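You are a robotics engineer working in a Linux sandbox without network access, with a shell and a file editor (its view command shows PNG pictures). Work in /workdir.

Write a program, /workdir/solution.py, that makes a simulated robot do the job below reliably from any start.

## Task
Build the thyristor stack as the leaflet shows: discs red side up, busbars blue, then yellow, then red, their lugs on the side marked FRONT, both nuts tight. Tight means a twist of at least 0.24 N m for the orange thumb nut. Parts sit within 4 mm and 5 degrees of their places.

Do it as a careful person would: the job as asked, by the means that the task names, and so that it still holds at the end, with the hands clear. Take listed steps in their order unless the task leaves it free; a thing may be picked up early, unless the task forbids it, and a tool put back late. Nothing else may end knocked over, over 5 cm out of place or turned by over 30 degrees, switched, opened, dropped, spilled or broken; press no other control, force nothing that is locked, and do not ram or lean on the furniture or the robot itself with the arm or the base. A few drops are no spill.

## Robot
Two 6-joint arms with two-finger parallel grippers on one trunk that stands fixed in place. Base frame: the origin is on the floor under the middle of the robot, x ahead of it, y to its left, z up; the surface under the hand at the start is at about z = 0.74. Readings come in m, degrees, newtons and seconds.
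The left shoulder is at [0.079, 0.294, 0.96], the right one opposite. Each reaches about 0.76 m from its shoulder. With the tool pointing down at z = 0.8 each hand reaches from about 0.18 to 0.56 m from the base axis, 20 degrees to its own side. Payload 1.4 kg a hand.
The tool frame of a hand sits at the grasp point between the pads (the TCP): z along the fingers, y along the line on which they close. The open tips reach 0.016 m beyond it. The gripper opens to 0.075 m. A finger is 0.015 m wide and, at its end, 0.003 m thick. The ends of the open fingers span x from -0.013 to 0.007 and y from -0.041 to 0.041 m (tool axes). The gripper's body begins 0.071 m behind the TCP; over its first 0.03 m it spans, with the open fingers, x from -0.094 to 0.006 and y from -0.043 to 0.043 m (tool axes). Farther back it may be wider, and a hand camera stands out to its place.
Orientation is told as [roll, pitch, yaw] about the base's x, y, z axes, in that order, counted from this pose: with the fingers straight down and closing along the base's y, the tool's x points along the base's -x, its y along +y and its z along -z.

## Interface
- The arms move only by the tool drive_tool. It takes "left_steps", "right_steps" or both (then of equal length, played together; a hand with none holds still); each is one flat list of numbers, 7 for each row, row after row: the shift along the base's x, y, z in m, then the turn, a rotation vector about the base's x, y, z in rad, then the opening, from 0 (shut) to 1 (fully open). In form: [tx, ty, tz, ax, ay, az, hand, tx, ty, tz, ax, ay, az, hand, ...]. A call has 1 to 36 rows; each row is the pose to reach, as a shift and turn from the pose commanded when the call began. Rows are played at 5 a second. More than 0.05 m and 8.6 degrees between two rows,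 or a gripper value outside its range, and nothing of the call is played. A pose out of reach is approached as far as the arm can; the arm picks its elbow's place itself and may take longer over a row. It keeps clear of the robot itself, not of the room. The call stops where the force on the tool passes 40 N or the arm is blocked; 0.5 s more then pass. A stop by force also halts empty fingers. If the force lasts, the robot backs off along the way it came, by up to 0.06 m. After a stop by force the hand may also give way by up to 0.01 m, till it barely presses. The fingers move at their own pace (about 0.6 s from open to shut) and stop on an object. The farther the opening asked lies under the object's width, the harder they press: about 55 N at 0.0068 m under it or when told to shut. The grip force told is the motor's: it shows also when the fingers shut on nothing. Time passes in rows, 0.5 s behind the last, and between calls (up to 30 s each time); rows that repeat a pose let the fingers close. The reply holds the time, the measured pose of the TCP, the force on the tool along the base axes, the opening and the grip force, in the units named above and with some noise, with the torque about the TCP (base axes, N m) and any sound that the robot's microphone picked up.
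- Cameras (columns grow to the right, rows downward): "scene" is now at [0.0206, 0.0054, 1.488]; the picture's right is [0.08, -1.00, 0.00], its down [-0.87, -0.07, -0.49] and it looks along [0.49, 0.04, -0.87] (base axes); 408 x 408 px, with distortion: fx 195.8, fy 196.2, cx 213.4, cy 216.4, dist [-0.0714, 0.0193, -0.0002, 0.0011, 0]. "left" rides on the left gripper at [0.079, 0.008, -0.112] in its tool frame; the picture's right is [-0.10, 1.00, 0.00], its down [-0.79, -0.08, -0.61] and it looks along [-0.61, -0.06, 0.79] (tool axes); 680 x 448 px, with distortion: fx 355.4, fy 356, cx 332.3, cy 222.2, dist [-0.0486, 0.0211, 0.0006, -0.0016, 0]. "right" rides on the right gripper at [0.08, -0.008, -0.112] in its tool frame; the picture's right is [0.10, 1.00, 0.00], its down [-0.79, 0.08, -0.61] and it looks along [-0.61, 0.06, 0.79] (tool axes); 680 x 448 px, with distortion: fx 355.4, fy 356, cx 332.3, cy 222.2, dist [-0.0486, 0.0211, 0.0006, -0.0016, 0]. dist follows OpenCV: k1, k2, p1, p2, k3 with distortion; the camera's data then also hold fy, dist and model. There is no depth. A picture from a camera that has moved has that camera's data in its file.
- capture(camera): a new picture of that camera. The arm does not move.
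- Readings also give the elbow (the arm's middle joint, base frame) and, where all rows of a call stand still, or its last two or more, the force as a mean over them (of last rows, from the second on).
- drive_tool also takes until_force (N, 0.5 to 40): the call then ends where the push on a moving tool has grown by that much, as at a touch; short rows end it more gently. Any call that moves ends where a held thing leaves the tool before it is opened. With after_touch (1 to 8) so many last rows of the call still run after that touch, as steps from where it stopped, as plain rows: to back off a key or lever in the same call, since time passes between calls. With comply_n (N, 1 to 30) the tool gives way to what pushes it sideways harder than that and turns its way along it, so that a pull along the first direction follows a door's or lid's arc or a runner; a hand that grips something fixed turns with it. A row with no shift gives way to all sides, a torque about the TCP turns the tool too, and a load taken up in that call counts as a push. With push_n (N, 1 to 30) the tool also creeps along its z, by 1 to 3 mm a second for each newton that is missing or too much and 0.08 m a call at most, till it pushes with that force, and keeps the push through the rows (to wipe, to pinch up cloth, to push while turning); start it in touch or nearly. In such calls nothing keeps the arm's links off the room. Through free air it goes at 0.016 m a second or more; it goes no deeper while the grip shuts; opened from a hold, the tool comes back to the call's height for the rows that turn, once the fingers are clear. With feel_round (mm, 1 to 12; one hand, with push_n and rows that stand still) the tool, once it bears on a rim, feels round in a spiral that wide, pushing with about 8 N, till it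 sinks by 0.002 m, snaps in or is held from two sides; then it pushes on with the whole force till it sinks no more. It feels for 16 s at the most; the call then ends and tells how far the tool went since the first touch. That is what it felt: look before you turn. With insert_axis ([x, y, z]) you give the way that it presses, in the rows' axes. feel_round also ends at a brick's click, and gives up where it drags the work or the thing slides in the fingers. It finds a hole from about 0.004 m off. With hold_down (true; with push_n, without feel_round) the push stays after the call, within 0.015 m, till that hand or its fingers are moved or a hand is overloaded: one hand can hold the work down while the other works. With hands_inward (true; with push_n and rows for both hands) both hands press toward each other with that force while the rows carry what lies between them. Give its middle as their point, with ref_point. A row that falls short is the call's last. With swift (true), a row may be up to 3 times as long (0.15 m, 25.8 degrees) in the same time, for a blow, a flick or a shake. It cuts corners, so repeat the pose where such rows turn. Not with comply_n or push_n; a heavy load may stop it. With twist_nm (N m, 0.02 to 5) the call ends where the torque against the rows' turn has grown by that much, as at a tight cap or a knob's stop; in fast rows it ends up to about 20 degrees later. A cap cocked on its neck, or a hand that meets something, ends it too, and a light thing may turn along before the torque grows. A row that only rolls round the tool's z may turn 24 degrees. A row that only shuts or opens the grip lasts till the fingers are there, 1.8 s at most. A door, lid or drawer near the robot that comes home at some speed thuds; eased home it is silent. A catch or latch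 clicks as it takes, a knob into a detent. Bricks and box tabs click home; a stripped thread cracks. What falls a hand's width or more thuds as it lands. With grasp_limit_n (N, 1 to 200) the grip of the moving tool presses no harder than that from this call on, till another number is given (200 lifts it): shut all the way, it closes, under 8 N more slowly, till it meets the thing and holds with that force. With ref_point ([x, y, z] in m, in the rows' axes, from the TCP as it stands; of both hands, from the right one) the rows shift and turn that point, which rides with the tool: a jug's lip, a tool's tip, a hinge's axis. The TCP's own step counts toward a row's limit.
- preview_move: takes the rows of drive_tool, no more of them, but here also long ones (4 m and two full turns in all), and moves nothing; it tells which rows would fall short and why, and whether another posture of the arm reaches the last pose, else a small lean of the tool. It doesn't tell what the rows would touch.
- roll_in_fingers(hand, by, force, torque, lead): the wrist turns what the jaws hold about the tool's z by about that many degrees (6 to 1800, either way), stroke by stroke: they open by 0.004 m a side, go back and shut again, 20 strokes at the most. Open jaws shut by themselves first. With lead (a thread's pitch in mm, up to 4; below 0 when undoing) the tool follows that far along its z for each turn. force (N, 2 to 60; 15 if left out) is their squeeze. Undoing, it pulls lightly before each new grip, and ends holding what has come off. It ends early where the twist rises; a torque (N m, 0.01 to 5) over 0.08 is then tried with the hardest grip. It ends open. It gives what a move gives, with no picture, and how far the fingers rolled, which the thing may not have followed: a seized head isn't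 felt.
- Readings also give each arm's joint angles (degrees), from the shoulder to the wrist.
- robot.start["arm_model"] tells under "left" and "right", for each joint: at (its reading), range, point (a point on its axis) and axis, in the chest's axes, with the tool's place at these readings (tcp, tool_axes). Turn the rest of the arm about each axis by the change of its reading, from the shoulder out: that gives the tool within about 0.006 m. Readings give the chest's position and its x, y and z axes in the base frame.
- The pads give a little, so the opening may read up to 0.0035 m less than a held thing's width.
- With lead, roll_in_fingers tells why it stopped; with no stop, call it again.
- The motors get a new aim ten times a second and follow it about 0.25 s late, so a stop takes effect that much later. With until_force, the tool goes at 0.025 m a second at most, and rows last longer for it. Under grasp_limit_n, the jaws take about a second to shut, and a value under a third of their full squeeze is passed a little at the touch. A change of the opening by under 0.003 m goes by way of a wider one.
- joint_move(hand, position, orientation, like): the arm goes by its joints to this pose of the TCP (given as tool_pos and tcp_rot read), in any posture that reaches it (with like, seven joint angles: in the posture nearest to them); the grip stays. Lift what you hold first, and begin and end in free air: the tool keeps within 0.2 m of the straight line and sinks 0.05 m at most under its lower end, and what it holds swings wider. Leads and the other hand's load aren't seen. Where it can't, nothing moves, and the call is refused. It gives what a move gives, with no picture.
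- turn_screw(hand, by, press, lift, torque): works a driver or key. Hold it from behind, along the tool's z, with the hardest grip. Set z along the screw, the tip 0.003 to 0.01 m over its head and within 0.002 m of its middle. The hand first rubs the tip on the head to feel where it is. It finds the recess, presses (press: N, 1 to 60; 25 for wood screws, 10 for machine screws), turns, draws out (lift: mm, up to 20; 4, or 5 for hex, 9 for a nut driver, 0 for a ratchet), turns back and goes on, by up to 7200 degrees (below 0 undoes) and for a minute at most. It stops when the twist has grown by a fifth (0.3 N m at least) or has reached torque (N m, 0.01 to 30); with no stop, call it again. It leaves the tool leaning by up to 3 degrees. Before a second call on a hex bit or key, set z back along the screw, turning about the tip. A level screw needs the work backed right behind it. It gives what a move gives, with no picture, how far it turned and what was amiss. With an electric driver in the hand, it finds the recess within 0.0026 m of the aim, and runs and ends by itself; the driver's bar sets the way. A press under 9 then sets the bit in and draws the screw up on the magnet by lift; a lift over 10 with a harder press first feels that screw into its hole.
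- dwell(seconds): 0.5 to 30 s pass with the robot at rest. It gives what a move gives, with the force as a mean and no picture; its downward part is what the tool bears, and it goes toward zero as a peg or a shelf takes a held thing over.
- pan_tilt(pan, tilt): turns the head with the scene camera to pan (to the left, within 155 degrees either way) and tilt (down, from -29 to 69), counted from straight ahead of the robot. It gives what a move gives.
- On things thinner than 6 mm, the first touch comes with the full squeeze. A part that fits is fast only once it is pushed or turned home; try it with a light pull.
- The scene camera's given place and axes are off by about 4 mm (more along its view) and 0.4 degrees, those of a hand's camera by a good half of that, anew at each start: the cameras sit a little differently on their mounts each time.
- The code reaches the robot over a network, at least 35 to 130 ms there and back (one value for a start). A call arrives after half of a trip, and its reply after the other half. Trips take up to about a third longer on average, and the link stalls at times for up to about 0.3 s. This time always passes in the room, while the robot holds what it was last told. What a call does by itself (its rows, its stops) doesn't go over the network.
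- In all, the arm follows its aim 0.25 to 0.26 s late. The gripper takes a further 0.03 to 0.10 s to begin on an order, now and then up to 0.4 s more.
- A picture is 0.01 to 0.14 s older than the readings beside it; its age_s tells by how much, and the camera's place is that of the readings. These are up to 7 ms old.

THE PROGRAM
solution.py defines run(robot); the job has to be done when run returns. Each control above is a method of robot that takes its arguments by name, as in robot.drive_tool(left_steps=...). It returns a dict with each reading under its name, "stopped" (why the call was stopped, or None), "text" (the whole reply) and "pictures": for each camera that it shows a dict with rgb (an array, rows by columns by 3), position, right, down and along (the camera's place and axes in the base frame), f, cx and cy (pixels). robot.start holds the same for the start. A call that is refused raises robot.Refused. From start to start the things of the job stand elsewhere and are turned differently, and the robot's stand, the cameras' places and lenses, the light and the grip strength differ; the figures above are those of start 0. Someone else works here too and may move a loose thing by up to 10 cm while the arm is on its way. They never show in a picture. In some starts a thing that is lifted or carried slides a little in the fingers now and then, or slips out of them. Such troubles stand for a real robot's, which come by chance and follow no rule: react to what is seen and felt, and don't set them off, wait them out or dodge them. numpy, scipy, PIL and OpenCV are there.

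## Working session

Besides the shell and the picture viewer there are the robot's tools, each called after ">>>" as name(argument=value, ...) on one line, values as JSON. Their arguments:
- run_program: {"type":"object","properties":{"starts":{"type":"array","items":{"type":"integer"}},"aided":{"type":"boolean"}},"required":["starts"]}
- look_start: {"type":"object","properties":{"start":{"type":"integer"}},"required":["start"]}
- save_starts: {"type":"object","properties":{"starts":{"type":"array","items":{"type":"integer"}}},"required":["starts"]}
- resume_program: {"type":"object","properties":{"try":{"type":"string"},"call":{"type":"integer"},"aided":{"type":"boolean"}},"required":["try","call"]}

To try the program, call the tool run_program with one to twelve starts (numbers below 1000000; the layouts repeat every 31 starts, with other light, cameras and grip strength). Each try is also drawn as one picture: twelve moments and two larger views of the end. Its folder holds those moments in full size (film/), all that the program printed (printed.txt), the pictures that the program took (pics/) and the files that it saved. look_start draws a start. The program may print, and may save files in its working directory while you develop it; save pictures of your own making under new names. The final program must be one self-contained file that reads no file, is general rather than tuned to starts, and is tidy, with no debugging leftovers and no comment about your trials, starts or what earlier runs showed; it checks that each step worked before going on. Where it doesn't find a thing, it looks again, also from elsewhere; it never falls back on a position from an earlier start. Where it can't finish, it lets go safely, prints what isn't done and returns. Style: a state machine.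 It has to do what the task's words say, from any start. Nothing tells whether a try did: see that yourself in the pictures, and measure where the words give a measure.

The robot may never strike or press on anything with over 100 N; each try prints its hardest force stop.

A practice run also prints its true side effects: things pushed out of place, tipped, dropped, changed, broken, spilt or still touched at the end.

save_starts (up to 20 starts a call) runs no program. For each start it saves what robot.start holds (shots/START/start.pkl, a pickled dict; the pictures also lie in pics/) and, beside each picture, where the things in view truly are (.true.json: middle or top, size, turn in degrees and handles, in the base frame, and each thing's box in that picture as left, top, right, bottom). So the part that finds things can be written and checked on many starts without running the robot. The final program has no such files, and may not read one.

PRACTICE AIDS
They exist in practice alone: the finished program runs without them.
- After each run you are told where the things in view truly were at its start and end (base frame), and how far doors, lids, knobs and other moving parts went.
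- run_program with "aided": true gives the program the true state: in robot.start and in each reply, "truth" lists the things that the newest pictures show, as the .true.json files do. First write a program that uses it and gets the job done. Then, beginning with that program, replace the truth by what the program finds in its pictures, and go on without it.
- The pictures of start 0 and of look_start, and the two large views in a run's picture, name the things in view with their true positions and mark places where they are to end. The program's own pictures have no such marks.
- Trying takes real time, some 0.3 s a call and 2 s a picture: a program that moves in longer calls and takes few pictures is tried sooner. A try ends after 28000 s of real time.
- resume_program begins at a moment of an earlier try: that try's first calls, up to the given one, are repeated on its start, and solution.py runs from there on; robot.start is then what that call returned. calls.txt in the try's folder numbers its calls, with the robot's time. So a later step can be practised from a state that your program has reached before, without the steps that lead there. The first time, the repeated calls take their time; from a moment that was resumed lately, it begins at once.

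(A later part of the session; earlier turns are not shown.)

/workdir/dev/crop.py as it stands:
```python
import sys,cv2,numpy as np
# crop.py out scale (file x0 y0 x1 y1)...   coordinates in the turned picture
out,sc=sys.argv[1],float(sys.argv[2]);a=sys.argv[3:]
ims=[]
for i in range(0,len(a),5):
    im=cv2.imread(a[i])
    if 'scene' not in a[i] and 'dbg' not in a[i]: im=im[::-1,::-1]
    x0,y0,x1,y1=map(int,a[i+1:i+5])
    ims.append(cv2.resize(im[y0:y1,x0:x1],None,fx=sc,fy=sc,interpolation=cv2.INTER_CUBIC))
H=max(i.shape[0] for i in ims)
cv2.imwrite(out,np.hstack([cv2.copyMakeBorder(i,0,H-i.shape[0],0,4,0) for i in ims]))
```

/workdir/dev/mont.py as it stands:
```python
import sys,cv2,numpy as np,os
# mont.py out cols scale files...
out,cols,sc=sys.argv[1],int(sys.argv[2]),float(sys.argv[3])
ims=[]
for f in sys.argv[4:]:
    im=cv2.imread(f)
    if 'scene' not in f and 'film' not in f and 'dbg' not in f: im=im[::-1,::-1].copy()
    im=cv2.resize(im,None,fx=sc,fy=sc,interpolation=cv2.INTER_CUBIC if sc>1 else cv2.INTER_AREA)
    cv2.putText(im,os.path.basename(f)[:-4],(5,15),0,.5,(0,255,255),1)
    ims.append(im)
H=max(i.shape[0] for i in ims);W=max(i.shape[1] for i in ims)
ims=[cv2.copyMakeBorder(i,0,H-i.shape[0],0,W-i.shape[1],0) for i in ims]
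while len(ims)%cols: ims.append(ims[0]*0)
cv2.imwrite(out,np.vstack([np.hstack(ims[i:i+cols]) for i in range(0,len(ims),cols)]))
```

View /workdir/m.png

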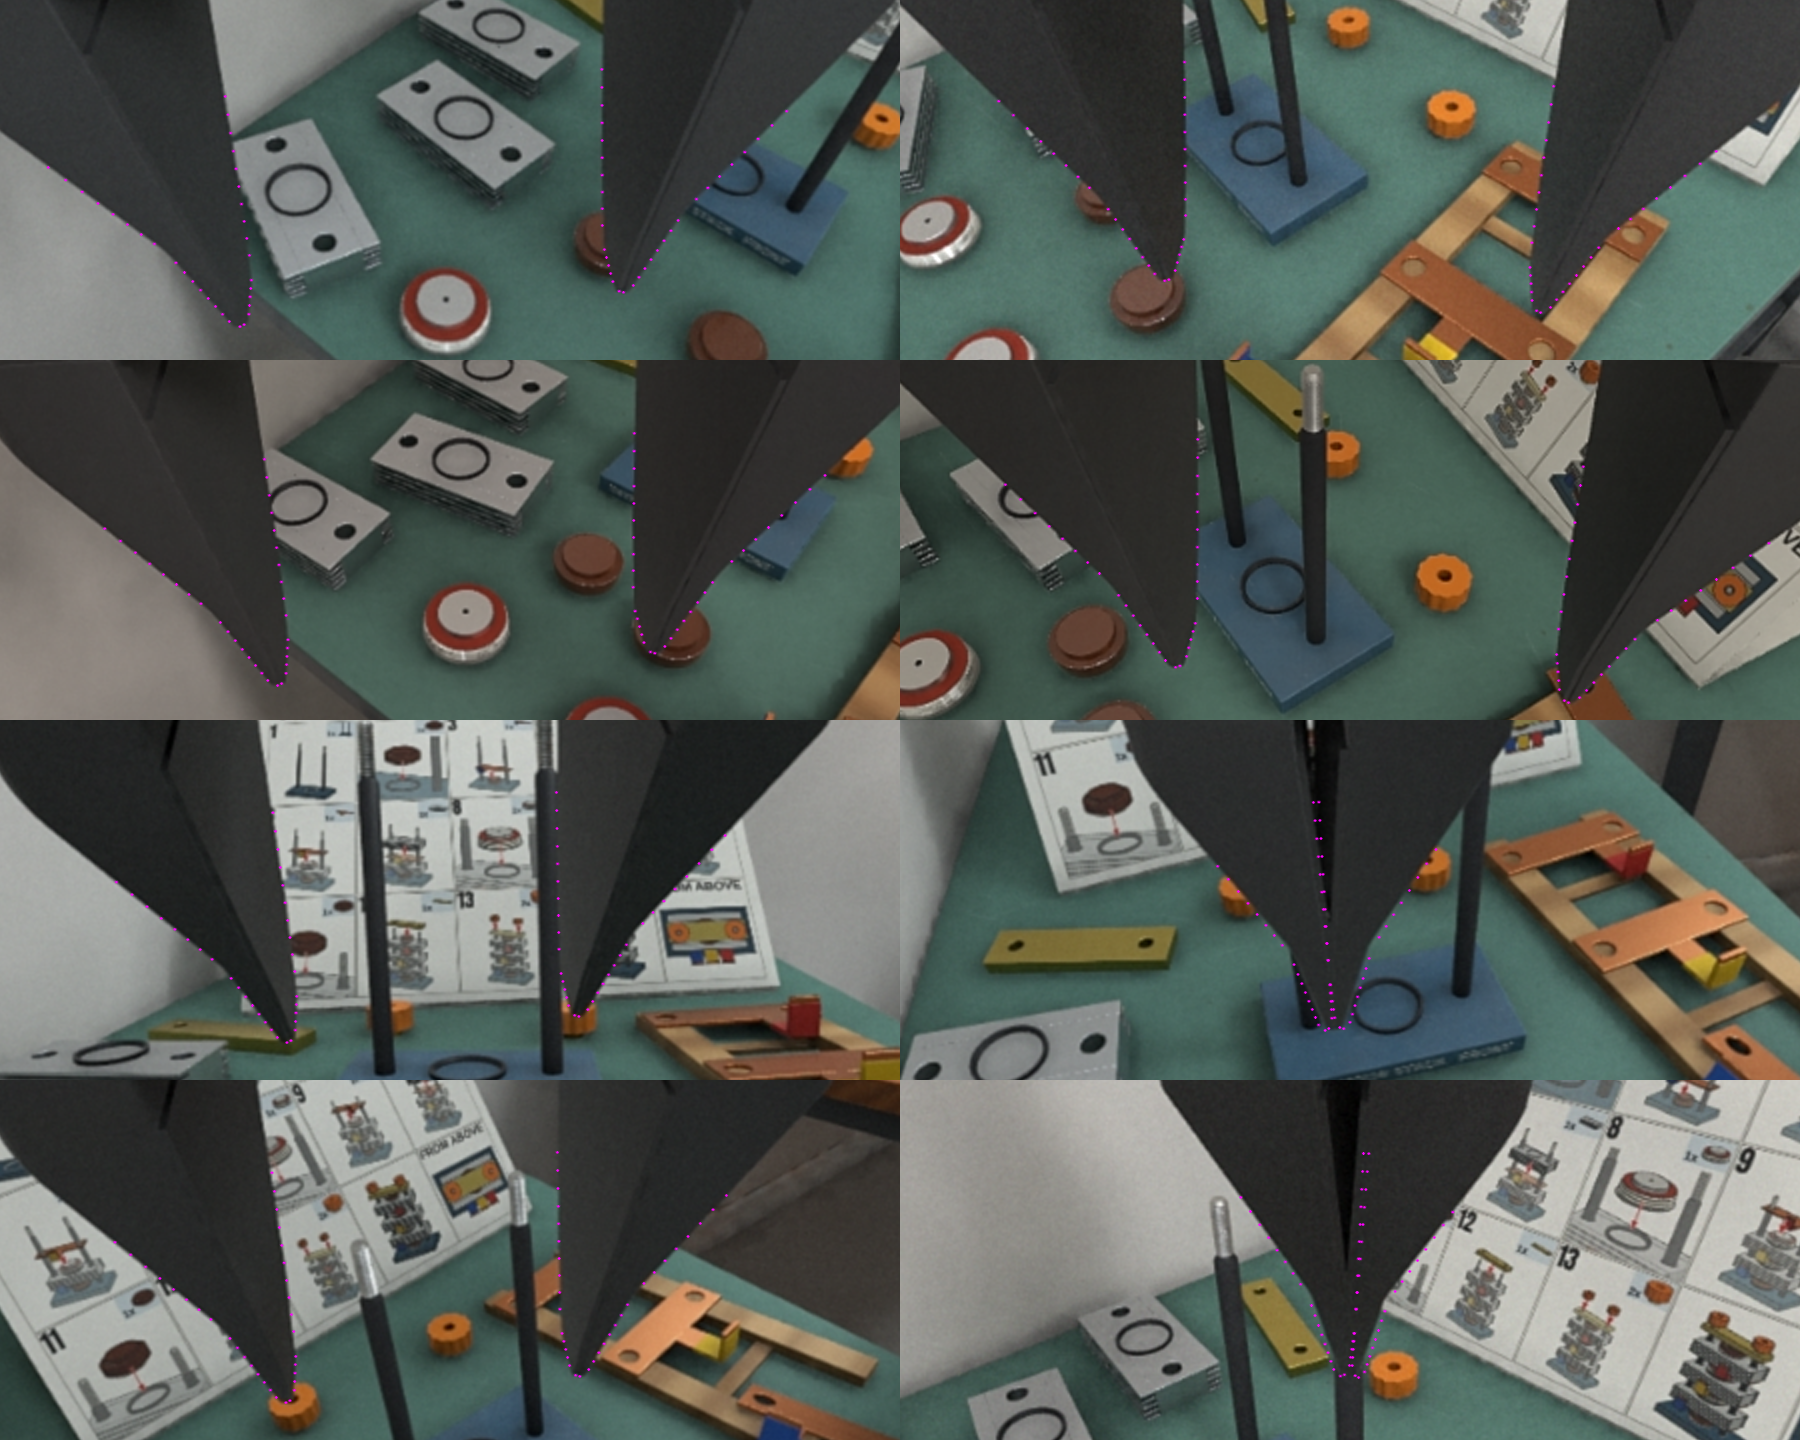

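```bash
mkdir -p /workdir/src; cd /workdir; python -c "
import pickle;print({k:round(v*1e3,2) for k,v in pickle.load(open('dev/dims.pkl','rb')).items()})"
cat > src/a_geometry.py <<'EOF'
import cv2
import numpy as np
from scipy import ndimage
from scipy.spatial import ConvexHull
from scipy.spatial.transform import Rotation

MM, DEG = 1e-3, np.pi / 180
EX, EY, EZ = np.eye(3)
TABLE = 0.74


class Trouble(Exception):
    """A step did not work out."""


# ---------------------------------------------------------------- rigid motions

def shift(x=0.0, y=0.0, z=0.0):
    x, y, z = np.broadcast_arrays(x, y, z)
    T = np.tile(np.eye(4), x.shape + (1, 1))
    T[..., :3, 3] = np.stack([x, y, z], -1)
    return T


def turn(axis, angle):
    """Turn about the x (0), y (1) or z (2) axis."""
    i, j = (axis + 1) % 3, (axis + 2) % 3
    T = np.tile(np.eye(4), np.shape(angle) + (1, 1))
    T[..., i, i] = T[..., j, j] = np.cos(angle)
    T[..., j, i] = np.sin(angle)
    T[..., i, j] = -np.sin(angle)
    return T


def inv(T):
    out = T.copy()
    out[..., :3, :3] = T[..., :3, :3].swapaxes(-1, -2)
    out[..., :3, 3:] = -out[..., :3, :3] @ T[..., :3, 3:]
    return out


def carry(T, points):
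    return points @ T[..., :3, :3].swapaxes(-1, -2) + T[..., None, :3, 3]


def nudge(x):
    """The motion of a shift and a rotation vector."""
    x = np.asarray(x, float)
    T = shift(x[..., 0], x[..., 1], x[..., 2])
    T[..., :3, :3] = Rotation.from_rotvec(x[..., 3:]).as_matrix()
    return T


def step_between(A, B):
    """Shift and rotation vector from A to B, in the axes that both are given in."""
    spin = Rotation.from_matrix(B[..., :3, :3] @ A[..., :3, :3].swapaxes(-1, -2))
    return np.concatenate([B[..., :3, 3] - A[..., :3, 3], spin.as_rotvec()], -1)


def stepped(A, step):
    T = nudge(step)
    T[..., :3, :3] = T[..., :3, :3] @ A[..., :3, :3]
    T[..., :3, 3] += A[..., :3, 3]
    return T


def between(A, B, count):
    return stepped(A, np.linspace(0, 1, count + 1)[1:, None] * step_between(A, B))


def adjoint(T):
    R, p = T[:3, :3], T[:3, 3]
    return np.block([[R, np.cross(p, R.T).T], [np.zeros((3, 3)), R]])


def norm(v):
    return np.linalg.norm(v, axis=-1)


def yaw_of(T):
    return np.arctan2(T[..., 1, 0], T[..., 0, 0])


def wrap(angle, period=2 * np.pi):
    return (angle + period / 2) % period - period / 2


def grid(*axes):
    """All combinations of the given values, as one flat array for each axis."""
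    return [a.ravel() for a in np.meshgrid(*axes, indexing='ij')]


def spread(xy, z, tilt, yaw):
    """Standard deviations of a pose, from mm and degrees."""
    return np.array([xy * MM, xy * MM, z * MM, tilt * DEG, tilt * DEG, yaw * DEG])


DOWN = turn(1, np.pi)


def tool_axes(heading, lean, roll=0.0):
    """The tool pointing down, leant forward along its heading, rolled about its fingers."""
    return turn(2, heading) @ turn(1, -np.asarray(lean)) @ turn(2, roll) @ DOWN


# ---------------------------------------------------------------- convex solids

FACES = 14


def solid(corners):
    """Half-spaces (normal, offset) of the hull of some points, padded to one length."""
    planes = np.unique(ConvexHull(corners).equations.round(7), axis=0) * [1, 1, 1, -1]
    return planes[np.arange(FACES) % len(planes)]


def box_corners(low, high):
    return np.stack(grid(*zip(low, high)), 1).astype(float)


def moved_solids(T, solids):
    normals = solids[..., :3] @ T[:3, :3].T
    return np.concatenate([normals, solids[..., 3:] + normals @ T[:3, 3:]], -1)


def hidden(eye, points, solids):
    """Which points lie behind one of the solids."""
    if not len(solids) or not len(points):
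        return np.zeros(len(points), bool)
    rays = points - eye
    slope = (rays @ solids[..., :3].reshape(-1, 3).T).reshape(len(rays), -1, FACES)
    t = (solids[..., 3] - solids[..., :3] @ eye - 0.3 * MM) / (slope + 1e-12)
    enter = np.where(slope < 0, t, 0).max(2)
    leave = np.where(slope < 0, 9, t).min(2)
    return (enter < np.minimum(leave, 1 - MM / norm(rays)[:, None])).any(1)


def box_distance(points, low, high):
    out = np.maximum(low - points, points - high)
    return norm(np.maximum(out, 0)) + np.minimum(out.max(-1), 0)


class Field:
    """Distance to a union of convex hulls, looked up in a grid."""

    def __init__(self, hulls, cell, pad=0.03):
        corners = np.vstack(hulls)
        self.cell, self.low = cell, corners.min(0) - pad
        self.size = np.ceil((corners.max(0) + pad - self.low) / cell).astype(int) + 1
        x, y, z = np.ix_(*[self.low[k] + cell * np.arange(self.size[k]) for k in range(3)])
        free = np.ones(self.size, bool)
        for hull in hulls:
            free &= np.any([a * x + b * y + c * z > d + cell / 2
                            for a, b, c, d in ConvexHull(hull).equations * [1, 1, 1, -1]], 0)
        distance = ndimage.distance_transform_edt(free) - ndimage.distance_transform_edt(~free)
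        self.values = (distance * cell).astype(np.float32)

    def __call__(self, points):
        index = np.clip(((points - self.low) / self.cell + 0.5).astype(np.int32), 0, self.size - 1)
        return self.values[index[..., 0], index[..., 1], index[..., 2]]


EOF
cat > src/c_belief.py <<'EOF'
# ---------------------------------------------------------------- what the robot believes

class Belief:
    """One Kalman filter over the errors of the arms, the cameras and all things."""

    def __init__(self):
        self.frames, self.cov = [], np.zeros((0, 0))

    def add(self, frame, sigma):
        frame.slot = slice(len(self.cov), len(self.cov) + len(sigma))
        self.frames.append(frame)
        self.cov = np.pad(self.cov, (0, len(sigma)))
        self.loosen(frame, sigma)

    def loosen(self, frame, sigma):
        self.cov[frame.slot, frame.slot] += np.diag(sigma ** 2) if sigma.ndim == 1 else sigma @ sigma.T

    def put(self, frame, T, sigma, parent=None):
        """Forget where a frame was: it is now at T in its parent."""
        frame.T, frame.parent = T, parent
        self.cov[frame.slot] = self.cov[:, frame.slot] = 0
        self.loosen(frame, sigma)

    def link(self, frame, other=None):
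        """How the errors move a frame against another, in the frame's own axes."""
        J = frame.jacobian(len(self.cov))
        if other is not None:
            J = J - other.jacobian(len(self.cov))
        return adjoint(inv(frame.world())) @ J

    def doubt(self, frame, other=None):
        H = self.link(frame, other)
        return H @ self.cov @ H.T

    def learn(self, frame, other, weight, pull, floor):
        """Take in a sighting, given as the normal equations of the frame's relative pose."""
        soften = np.linalg.inv(np.eye(6) + weight * floor ** 2)
        weight, pull = soften @ weight, soften @ pull
        H = self.link(frame, other)
        cross = self.cov @ H.T
        gain = cross @ np.linalg.inv(np.eye(6) + weight @ H @ cross)
        self.cov -= gain @ weight @ cross.T
        self.cov = (self.cov + self.cov.T) / 2
        change = gain @ pull
        for each in self.frames:
            each.correct(change[each.slot])


class Frame:
    """An uncertain pose in a parent frame, or in the room."""

    def __init__(self, belief, T, sigma, parent=None):
        self.T, self.parent = T, parent
        belief.add(self, sigma)

    def world(self):
        return self.T if self.parent is None else self.parent.world() @ self.T

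    def jacobian(self, size):
        J = np.zeros((6, size)) if self.parent is None else self.parent.jacobian(size)
        J[:, self.slot] = adjoint(self.world())
        return J

    def correct(self, change):
        self.T = self.T @ nudge(change)


SHOULDER_OUT, UPPER_ARM, FOREARM, WRIST_LINK = 0.02, 0.264, 0.2522, 0.074
FOREARM_RISE = 13.76 * DEG
WRIST_TO_TCP = shift(0.1663, 0, -0.0441) @ turn(1, np.pi / 2)
JOINT_AXES = [2, 1, 1, 1, 2, 0]
JOINT_LOW = np.array([-140, -88, 0, -88, -88, -118]) * DEG
JOINT_HIGH = np.array([140, 118, 161, 88, 88, 118]) * DEG


def chain(q):
    """Frames of the six joints and the tool for yaw, shoulder, bend, pitch, side and roll."""
    links = [shift(), shift(SHOULDER_OUT), shift(z=UPPER_ARM) @ turn(1, -np.pi / 2),
             shift(FOREARM) @ turn(1, FOREARM_RISE), shift(WRIST_LINK), shift()]
    frames = [np.eye(4)]
    for k, link in enumerate(links):
        frames.append(frames[-1] @ link @ turn(JOINT_AXES[k], q[..., k]))
    return np.stack(frames[1:] + [frames[-1] @ WRIST_TO_TCP], -3)


def unchain(T):
    """Joint angles for a tool pose, elbow up. Out of reach, the bend is zero."""
    W = T @ inv(WRIST_TO_TCP)
    yaw = np.arctan2(W[..., 1, 3], W[..., 0, 3])
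    M = turn(2, -yaw) @ W
    pitch = wrap(np.arctan2(-M[..., 2, 0], M[..., 0, 0]) - np.pi / 2) + np.pi / 2
    out = M[..., 0, 3] - SHOULDER_OUT - WRIST_LINK * np.cos(pitch)
    up = M[..., 2, 3] + WRIST_LINK * np.sin(pitch)
    cosine = (out ** 2 + up ** 2 - UPPER_ARM ** 2 - FOREARM ** 2) / (2 * UPPER_ARM * FOREARM)
    bend = np.arccos(np.clip(cosine, -1, 1))
    rise = np.arctan2(up, out) + np.arctan2(FOREARM * np.sin(bend), UPPER_ARM + FOREARM * np.cos(bend))
    return np.stack([yaw, np.pi / 2 - rise, bend, pitch + rise - bend - FOREARM_RISE,
                     np.arcsin(np.clip(M[..., 1, 0], -1, 1)), np.arctan2(-M[..., 1, 2], M[..., 1, 1])], -1)


def joint_lines(frames):
    axes = np.stack([frames[..., k, :3, axis] for k, axis in enumerate(JOINT_AXES)], -2)
    return frames[..., :6, :3, 3], axes


def weight_torque(frames, point, first=6):
    """Torque of one newton of weight at a point on each joint before it."""
    places, axes = joint_lines(frames)
    return -np.cross(axes, point[..., None, :] - places)[..., 2] * (np.arange(6) < first)


class Hand:
    """Where a tool truly is: the joints have offsets, give under load and have some play."""

    OFFSET = np.array([1.5, 2, 2, 3, 3, 3]) * DEG
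    GIVE = np.array([0, 0.06, 0.1, 0.5, 0.5, 0.5]) * DEG
    PLAY = np.array([0.06, 0.05, 0.06, 0.12, 0.12, 0.15]) * DEG

    def __init__(self, belief, place):
        self.belief, self.place = belief, place
        self.base = Frame(belief, place, spread(2, 2, 0.3, 0.3))
        self.error, self.q, self.load = np.zeros(18), np.zeros(6), 0.0
        belief.add(self, np.r_[self.OFFSET, self.GIVE, self.PLAY])

    def torque(self, q):
        F = chain(q)
        return (weight_torque(F, F[..., 2, :3, 3], 2) * 13 + weight_torque(F, F[..., 3, :3, 3], 3) * 10
                + weight_torque(F, carry(F[..., 6, :, :], np.array([[-0.044, 0, -0.11]]))[..., 0, :]) * 9
                + weight_torque(F, F[..., 6, :3, 3]) * self.load)

    def offset(self, q):
        return self.error[:6] + self.error[6:12] * self.torque(q) + self.error[12:]

    def frames(self, q):
        return self.base.T @ chain(q + self.offset(q))

    def world(self):
        return self.frames(self.q)[6]

    def joints(self, T, margin=3 * DEG, bend=14 * DEG):
        """Joint readings that bring the tool to T, and whether the arm can take them."""
        true = unchain(inv(self.base.T) @ T)
        q = true - self.offset(true - self.offset(true))
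        ok = ((q > JOINT_LOW + margin) & (q < JOINT_HIGH - margin)).all(-1)
        return q, ok & (np.minimum(q[..., 2], true[..., 2]) > bend)

    def read(self, T):
        q = unchain(inv(self.place) @ T)
        keep = np.exp(-abs(q - self.q) / (3 * DEG) - 0.02)
        self.q = q
        self.error[12:] *= keep
        cov, play = self.belief.cov, slice(self.slot.stop - 6, self.slot.stop)
        cov[play] *= keep[:, None]
        cov[:, play] *= keep
        cov[play, play] += np.diag((1 - keep ** 2) * self.PLAY ** 2)

    def jacobian(self, size):
        J = self.base.jacobian(size)
        places, axes = joint_lines(self.frames(self.q))
        screws = np.vstack([np.cross(places, axes).T, axes.T])
        J[:, self.slot] = np.hstack([screws, screws * self.torque(self.q), screws])
        return J

    def correct(self, change):
        self.error += change


EOF
python dev/crop.py m.png 4 runs/006_start0/pics/005_left.png 230 120 540 448 runs/006_start0/pics/012_left.png 270 120 520 448;  ls runs/006_start0/pics | grep png | tr '\n' ' '
```

```text
000_left.png 000_right.png 000_scene.png 005_left.png 007_left.png 010_left.png 012_left.png 015_left.png 017_left.png 019_left.png 023_left.png 024_right.png 030_left.png 033_left.png 035_left.png 037_left.png 039_left.png 042_left.png 044_left.png 046_left.png 048_left.png Traceback (most recent call last):
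  File "<string>", line 2, in <module>
    import pickle;print({k:round(v*1e3,2) for k,v in pickle.load(open('dev/dims.pkl','rb')).items()})
                                                     ^^^^^^^^^^^^^^^^^^^^^^^^^^^^^^^^^^^^^^^^^^^^
AttributeError: 'tuple' object has no attribute 'items'
```

```bash
cd /workdir; python dev/mont.py m2.png 3 0.95 $(ls runs/006_start0/pics/*.png | tail -9)
```

```text
(no output)
```

View /workdir/m2.png

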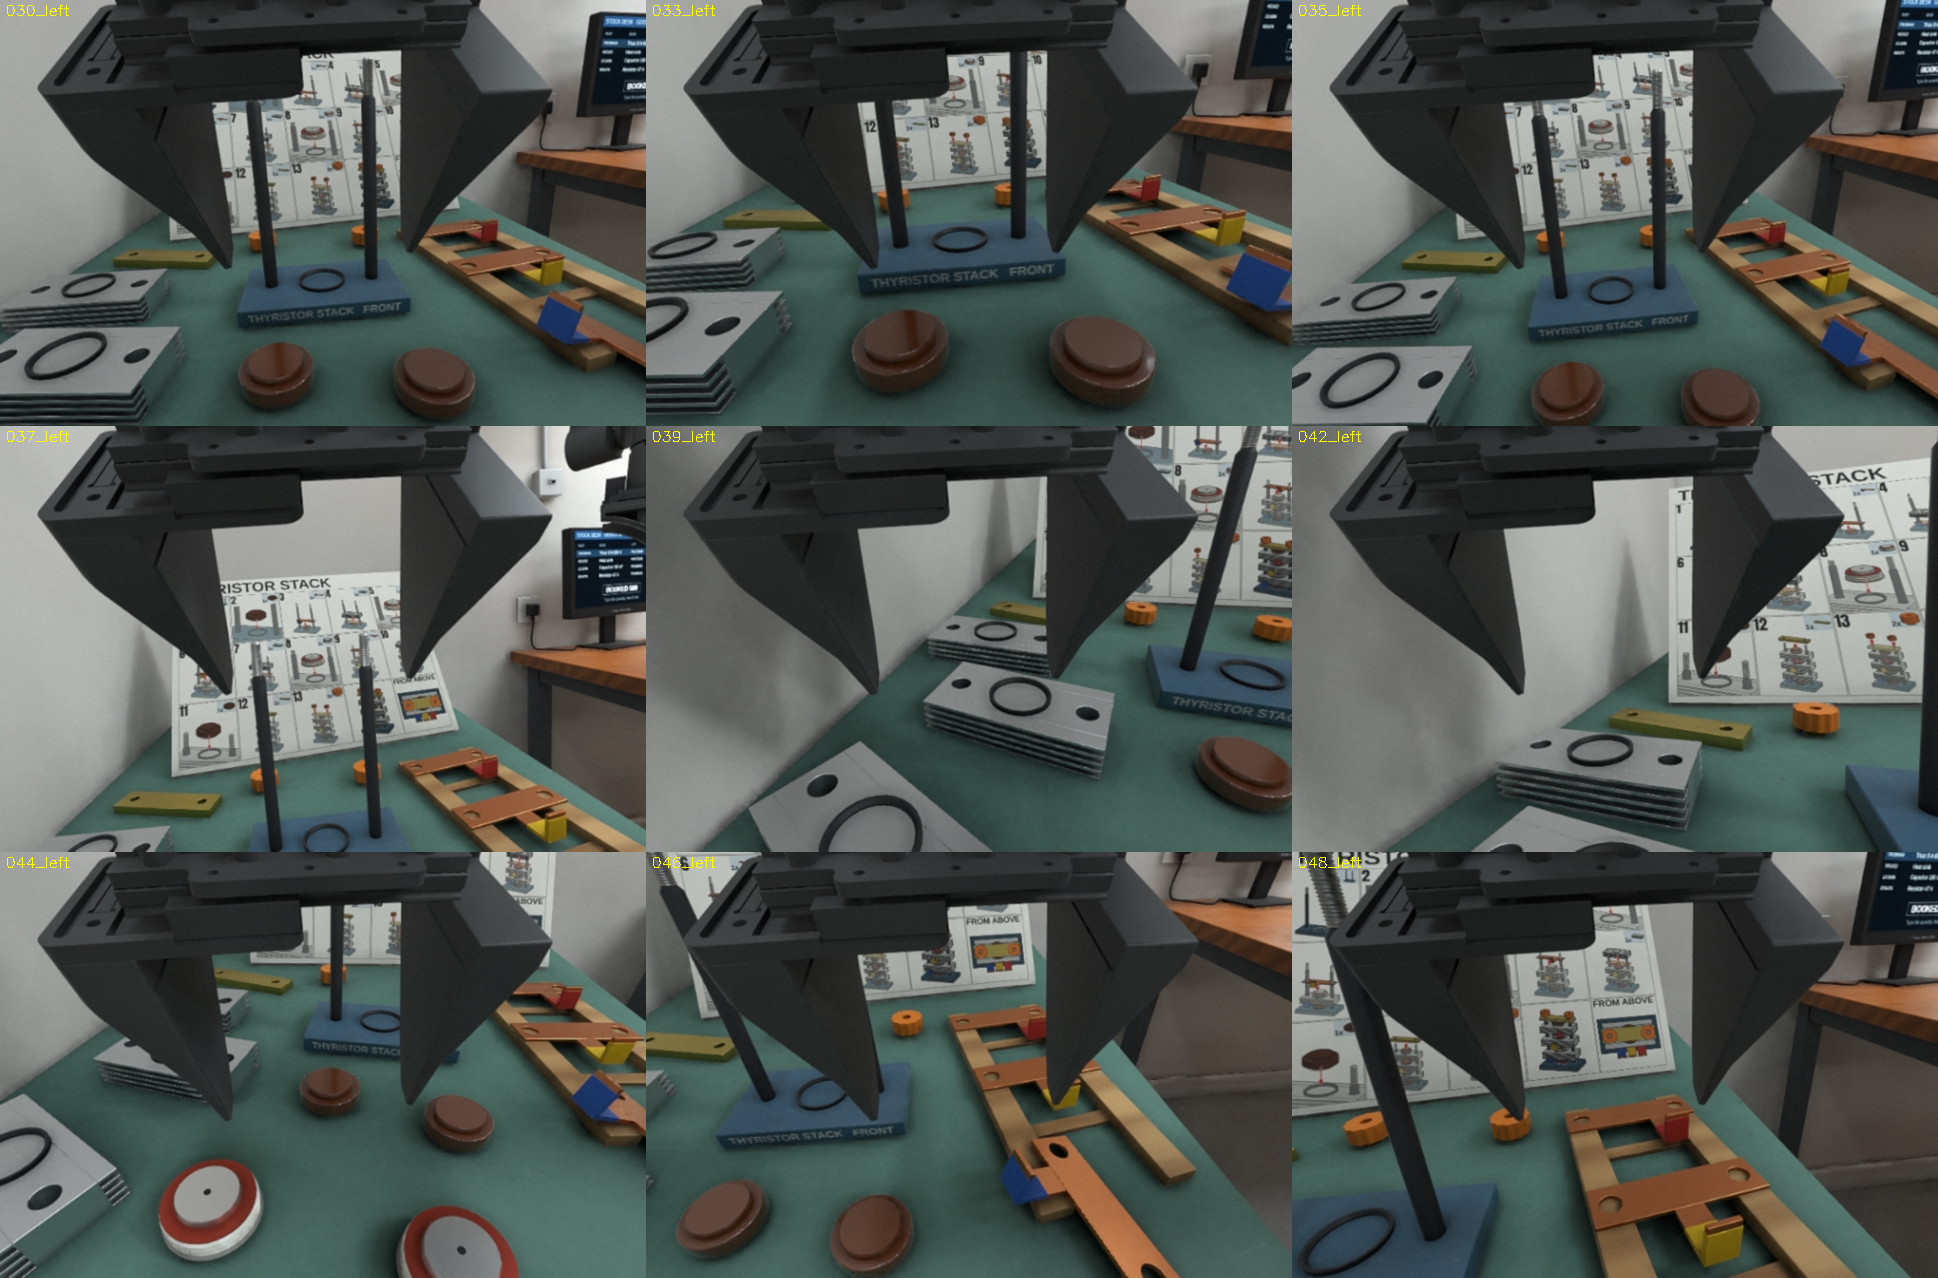

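```bash
cd /workdir; python -c "
import pickle;print({k:round(float(v)*1e3,2) for k,v in pickle.load(open('dev/dims.pkl','rb'))[0].items()})"; python dev/crop.py m.png 4 runs/006_start0/pics/048_left.png 190 220 520 448 runs/006_start0/pics/039_left.png 280 200 440 400;  python dev/crop.py m2.png 4 runs/006_start0/pics/044_left.png 0 260 300 430 runs/006_start0/pics/046_left.png 350 260 560 448
```

```text
{'fh': 15.15, 'ro': 19.38, 'ri': 16.99, 'rh': 2.89, 'rs': 42.0, 'r1': 5.16, 'z1': 163.0, 'r2': 3.62, 'z3': 187.11, 'bh': 21.32, 'bl': 55.25, 'bw': 28.3, 'bhole': 6.42, 'ir': 20.74, 'ib': 15.5, 'iz0': 4.24, 'iz1': 12.84, 'iz2': 17.66, 'dr': 23.36, 'db': 15.45, 'dz0': 2.47, 'dz1': 15.5, 'dz2': 19.63, 'sl': 53.45, 'sw': 14.23, 'st': 3.0, 'shole': 7.14, 'lw': 9.08, 'ly': 50.1, 'lx': 21.86, 'lh': 23.87, 'cl': 58.07, 'cw': 15.25, 'ch': 9.08, 'chole': 4.54, 'nr': 15.56, 'nz0': 5.82, 'nz1': 19.66, 'nhole': 4.08, 'fl': 64.67, 'fw': 37.22, 'f0': 0.15}
```

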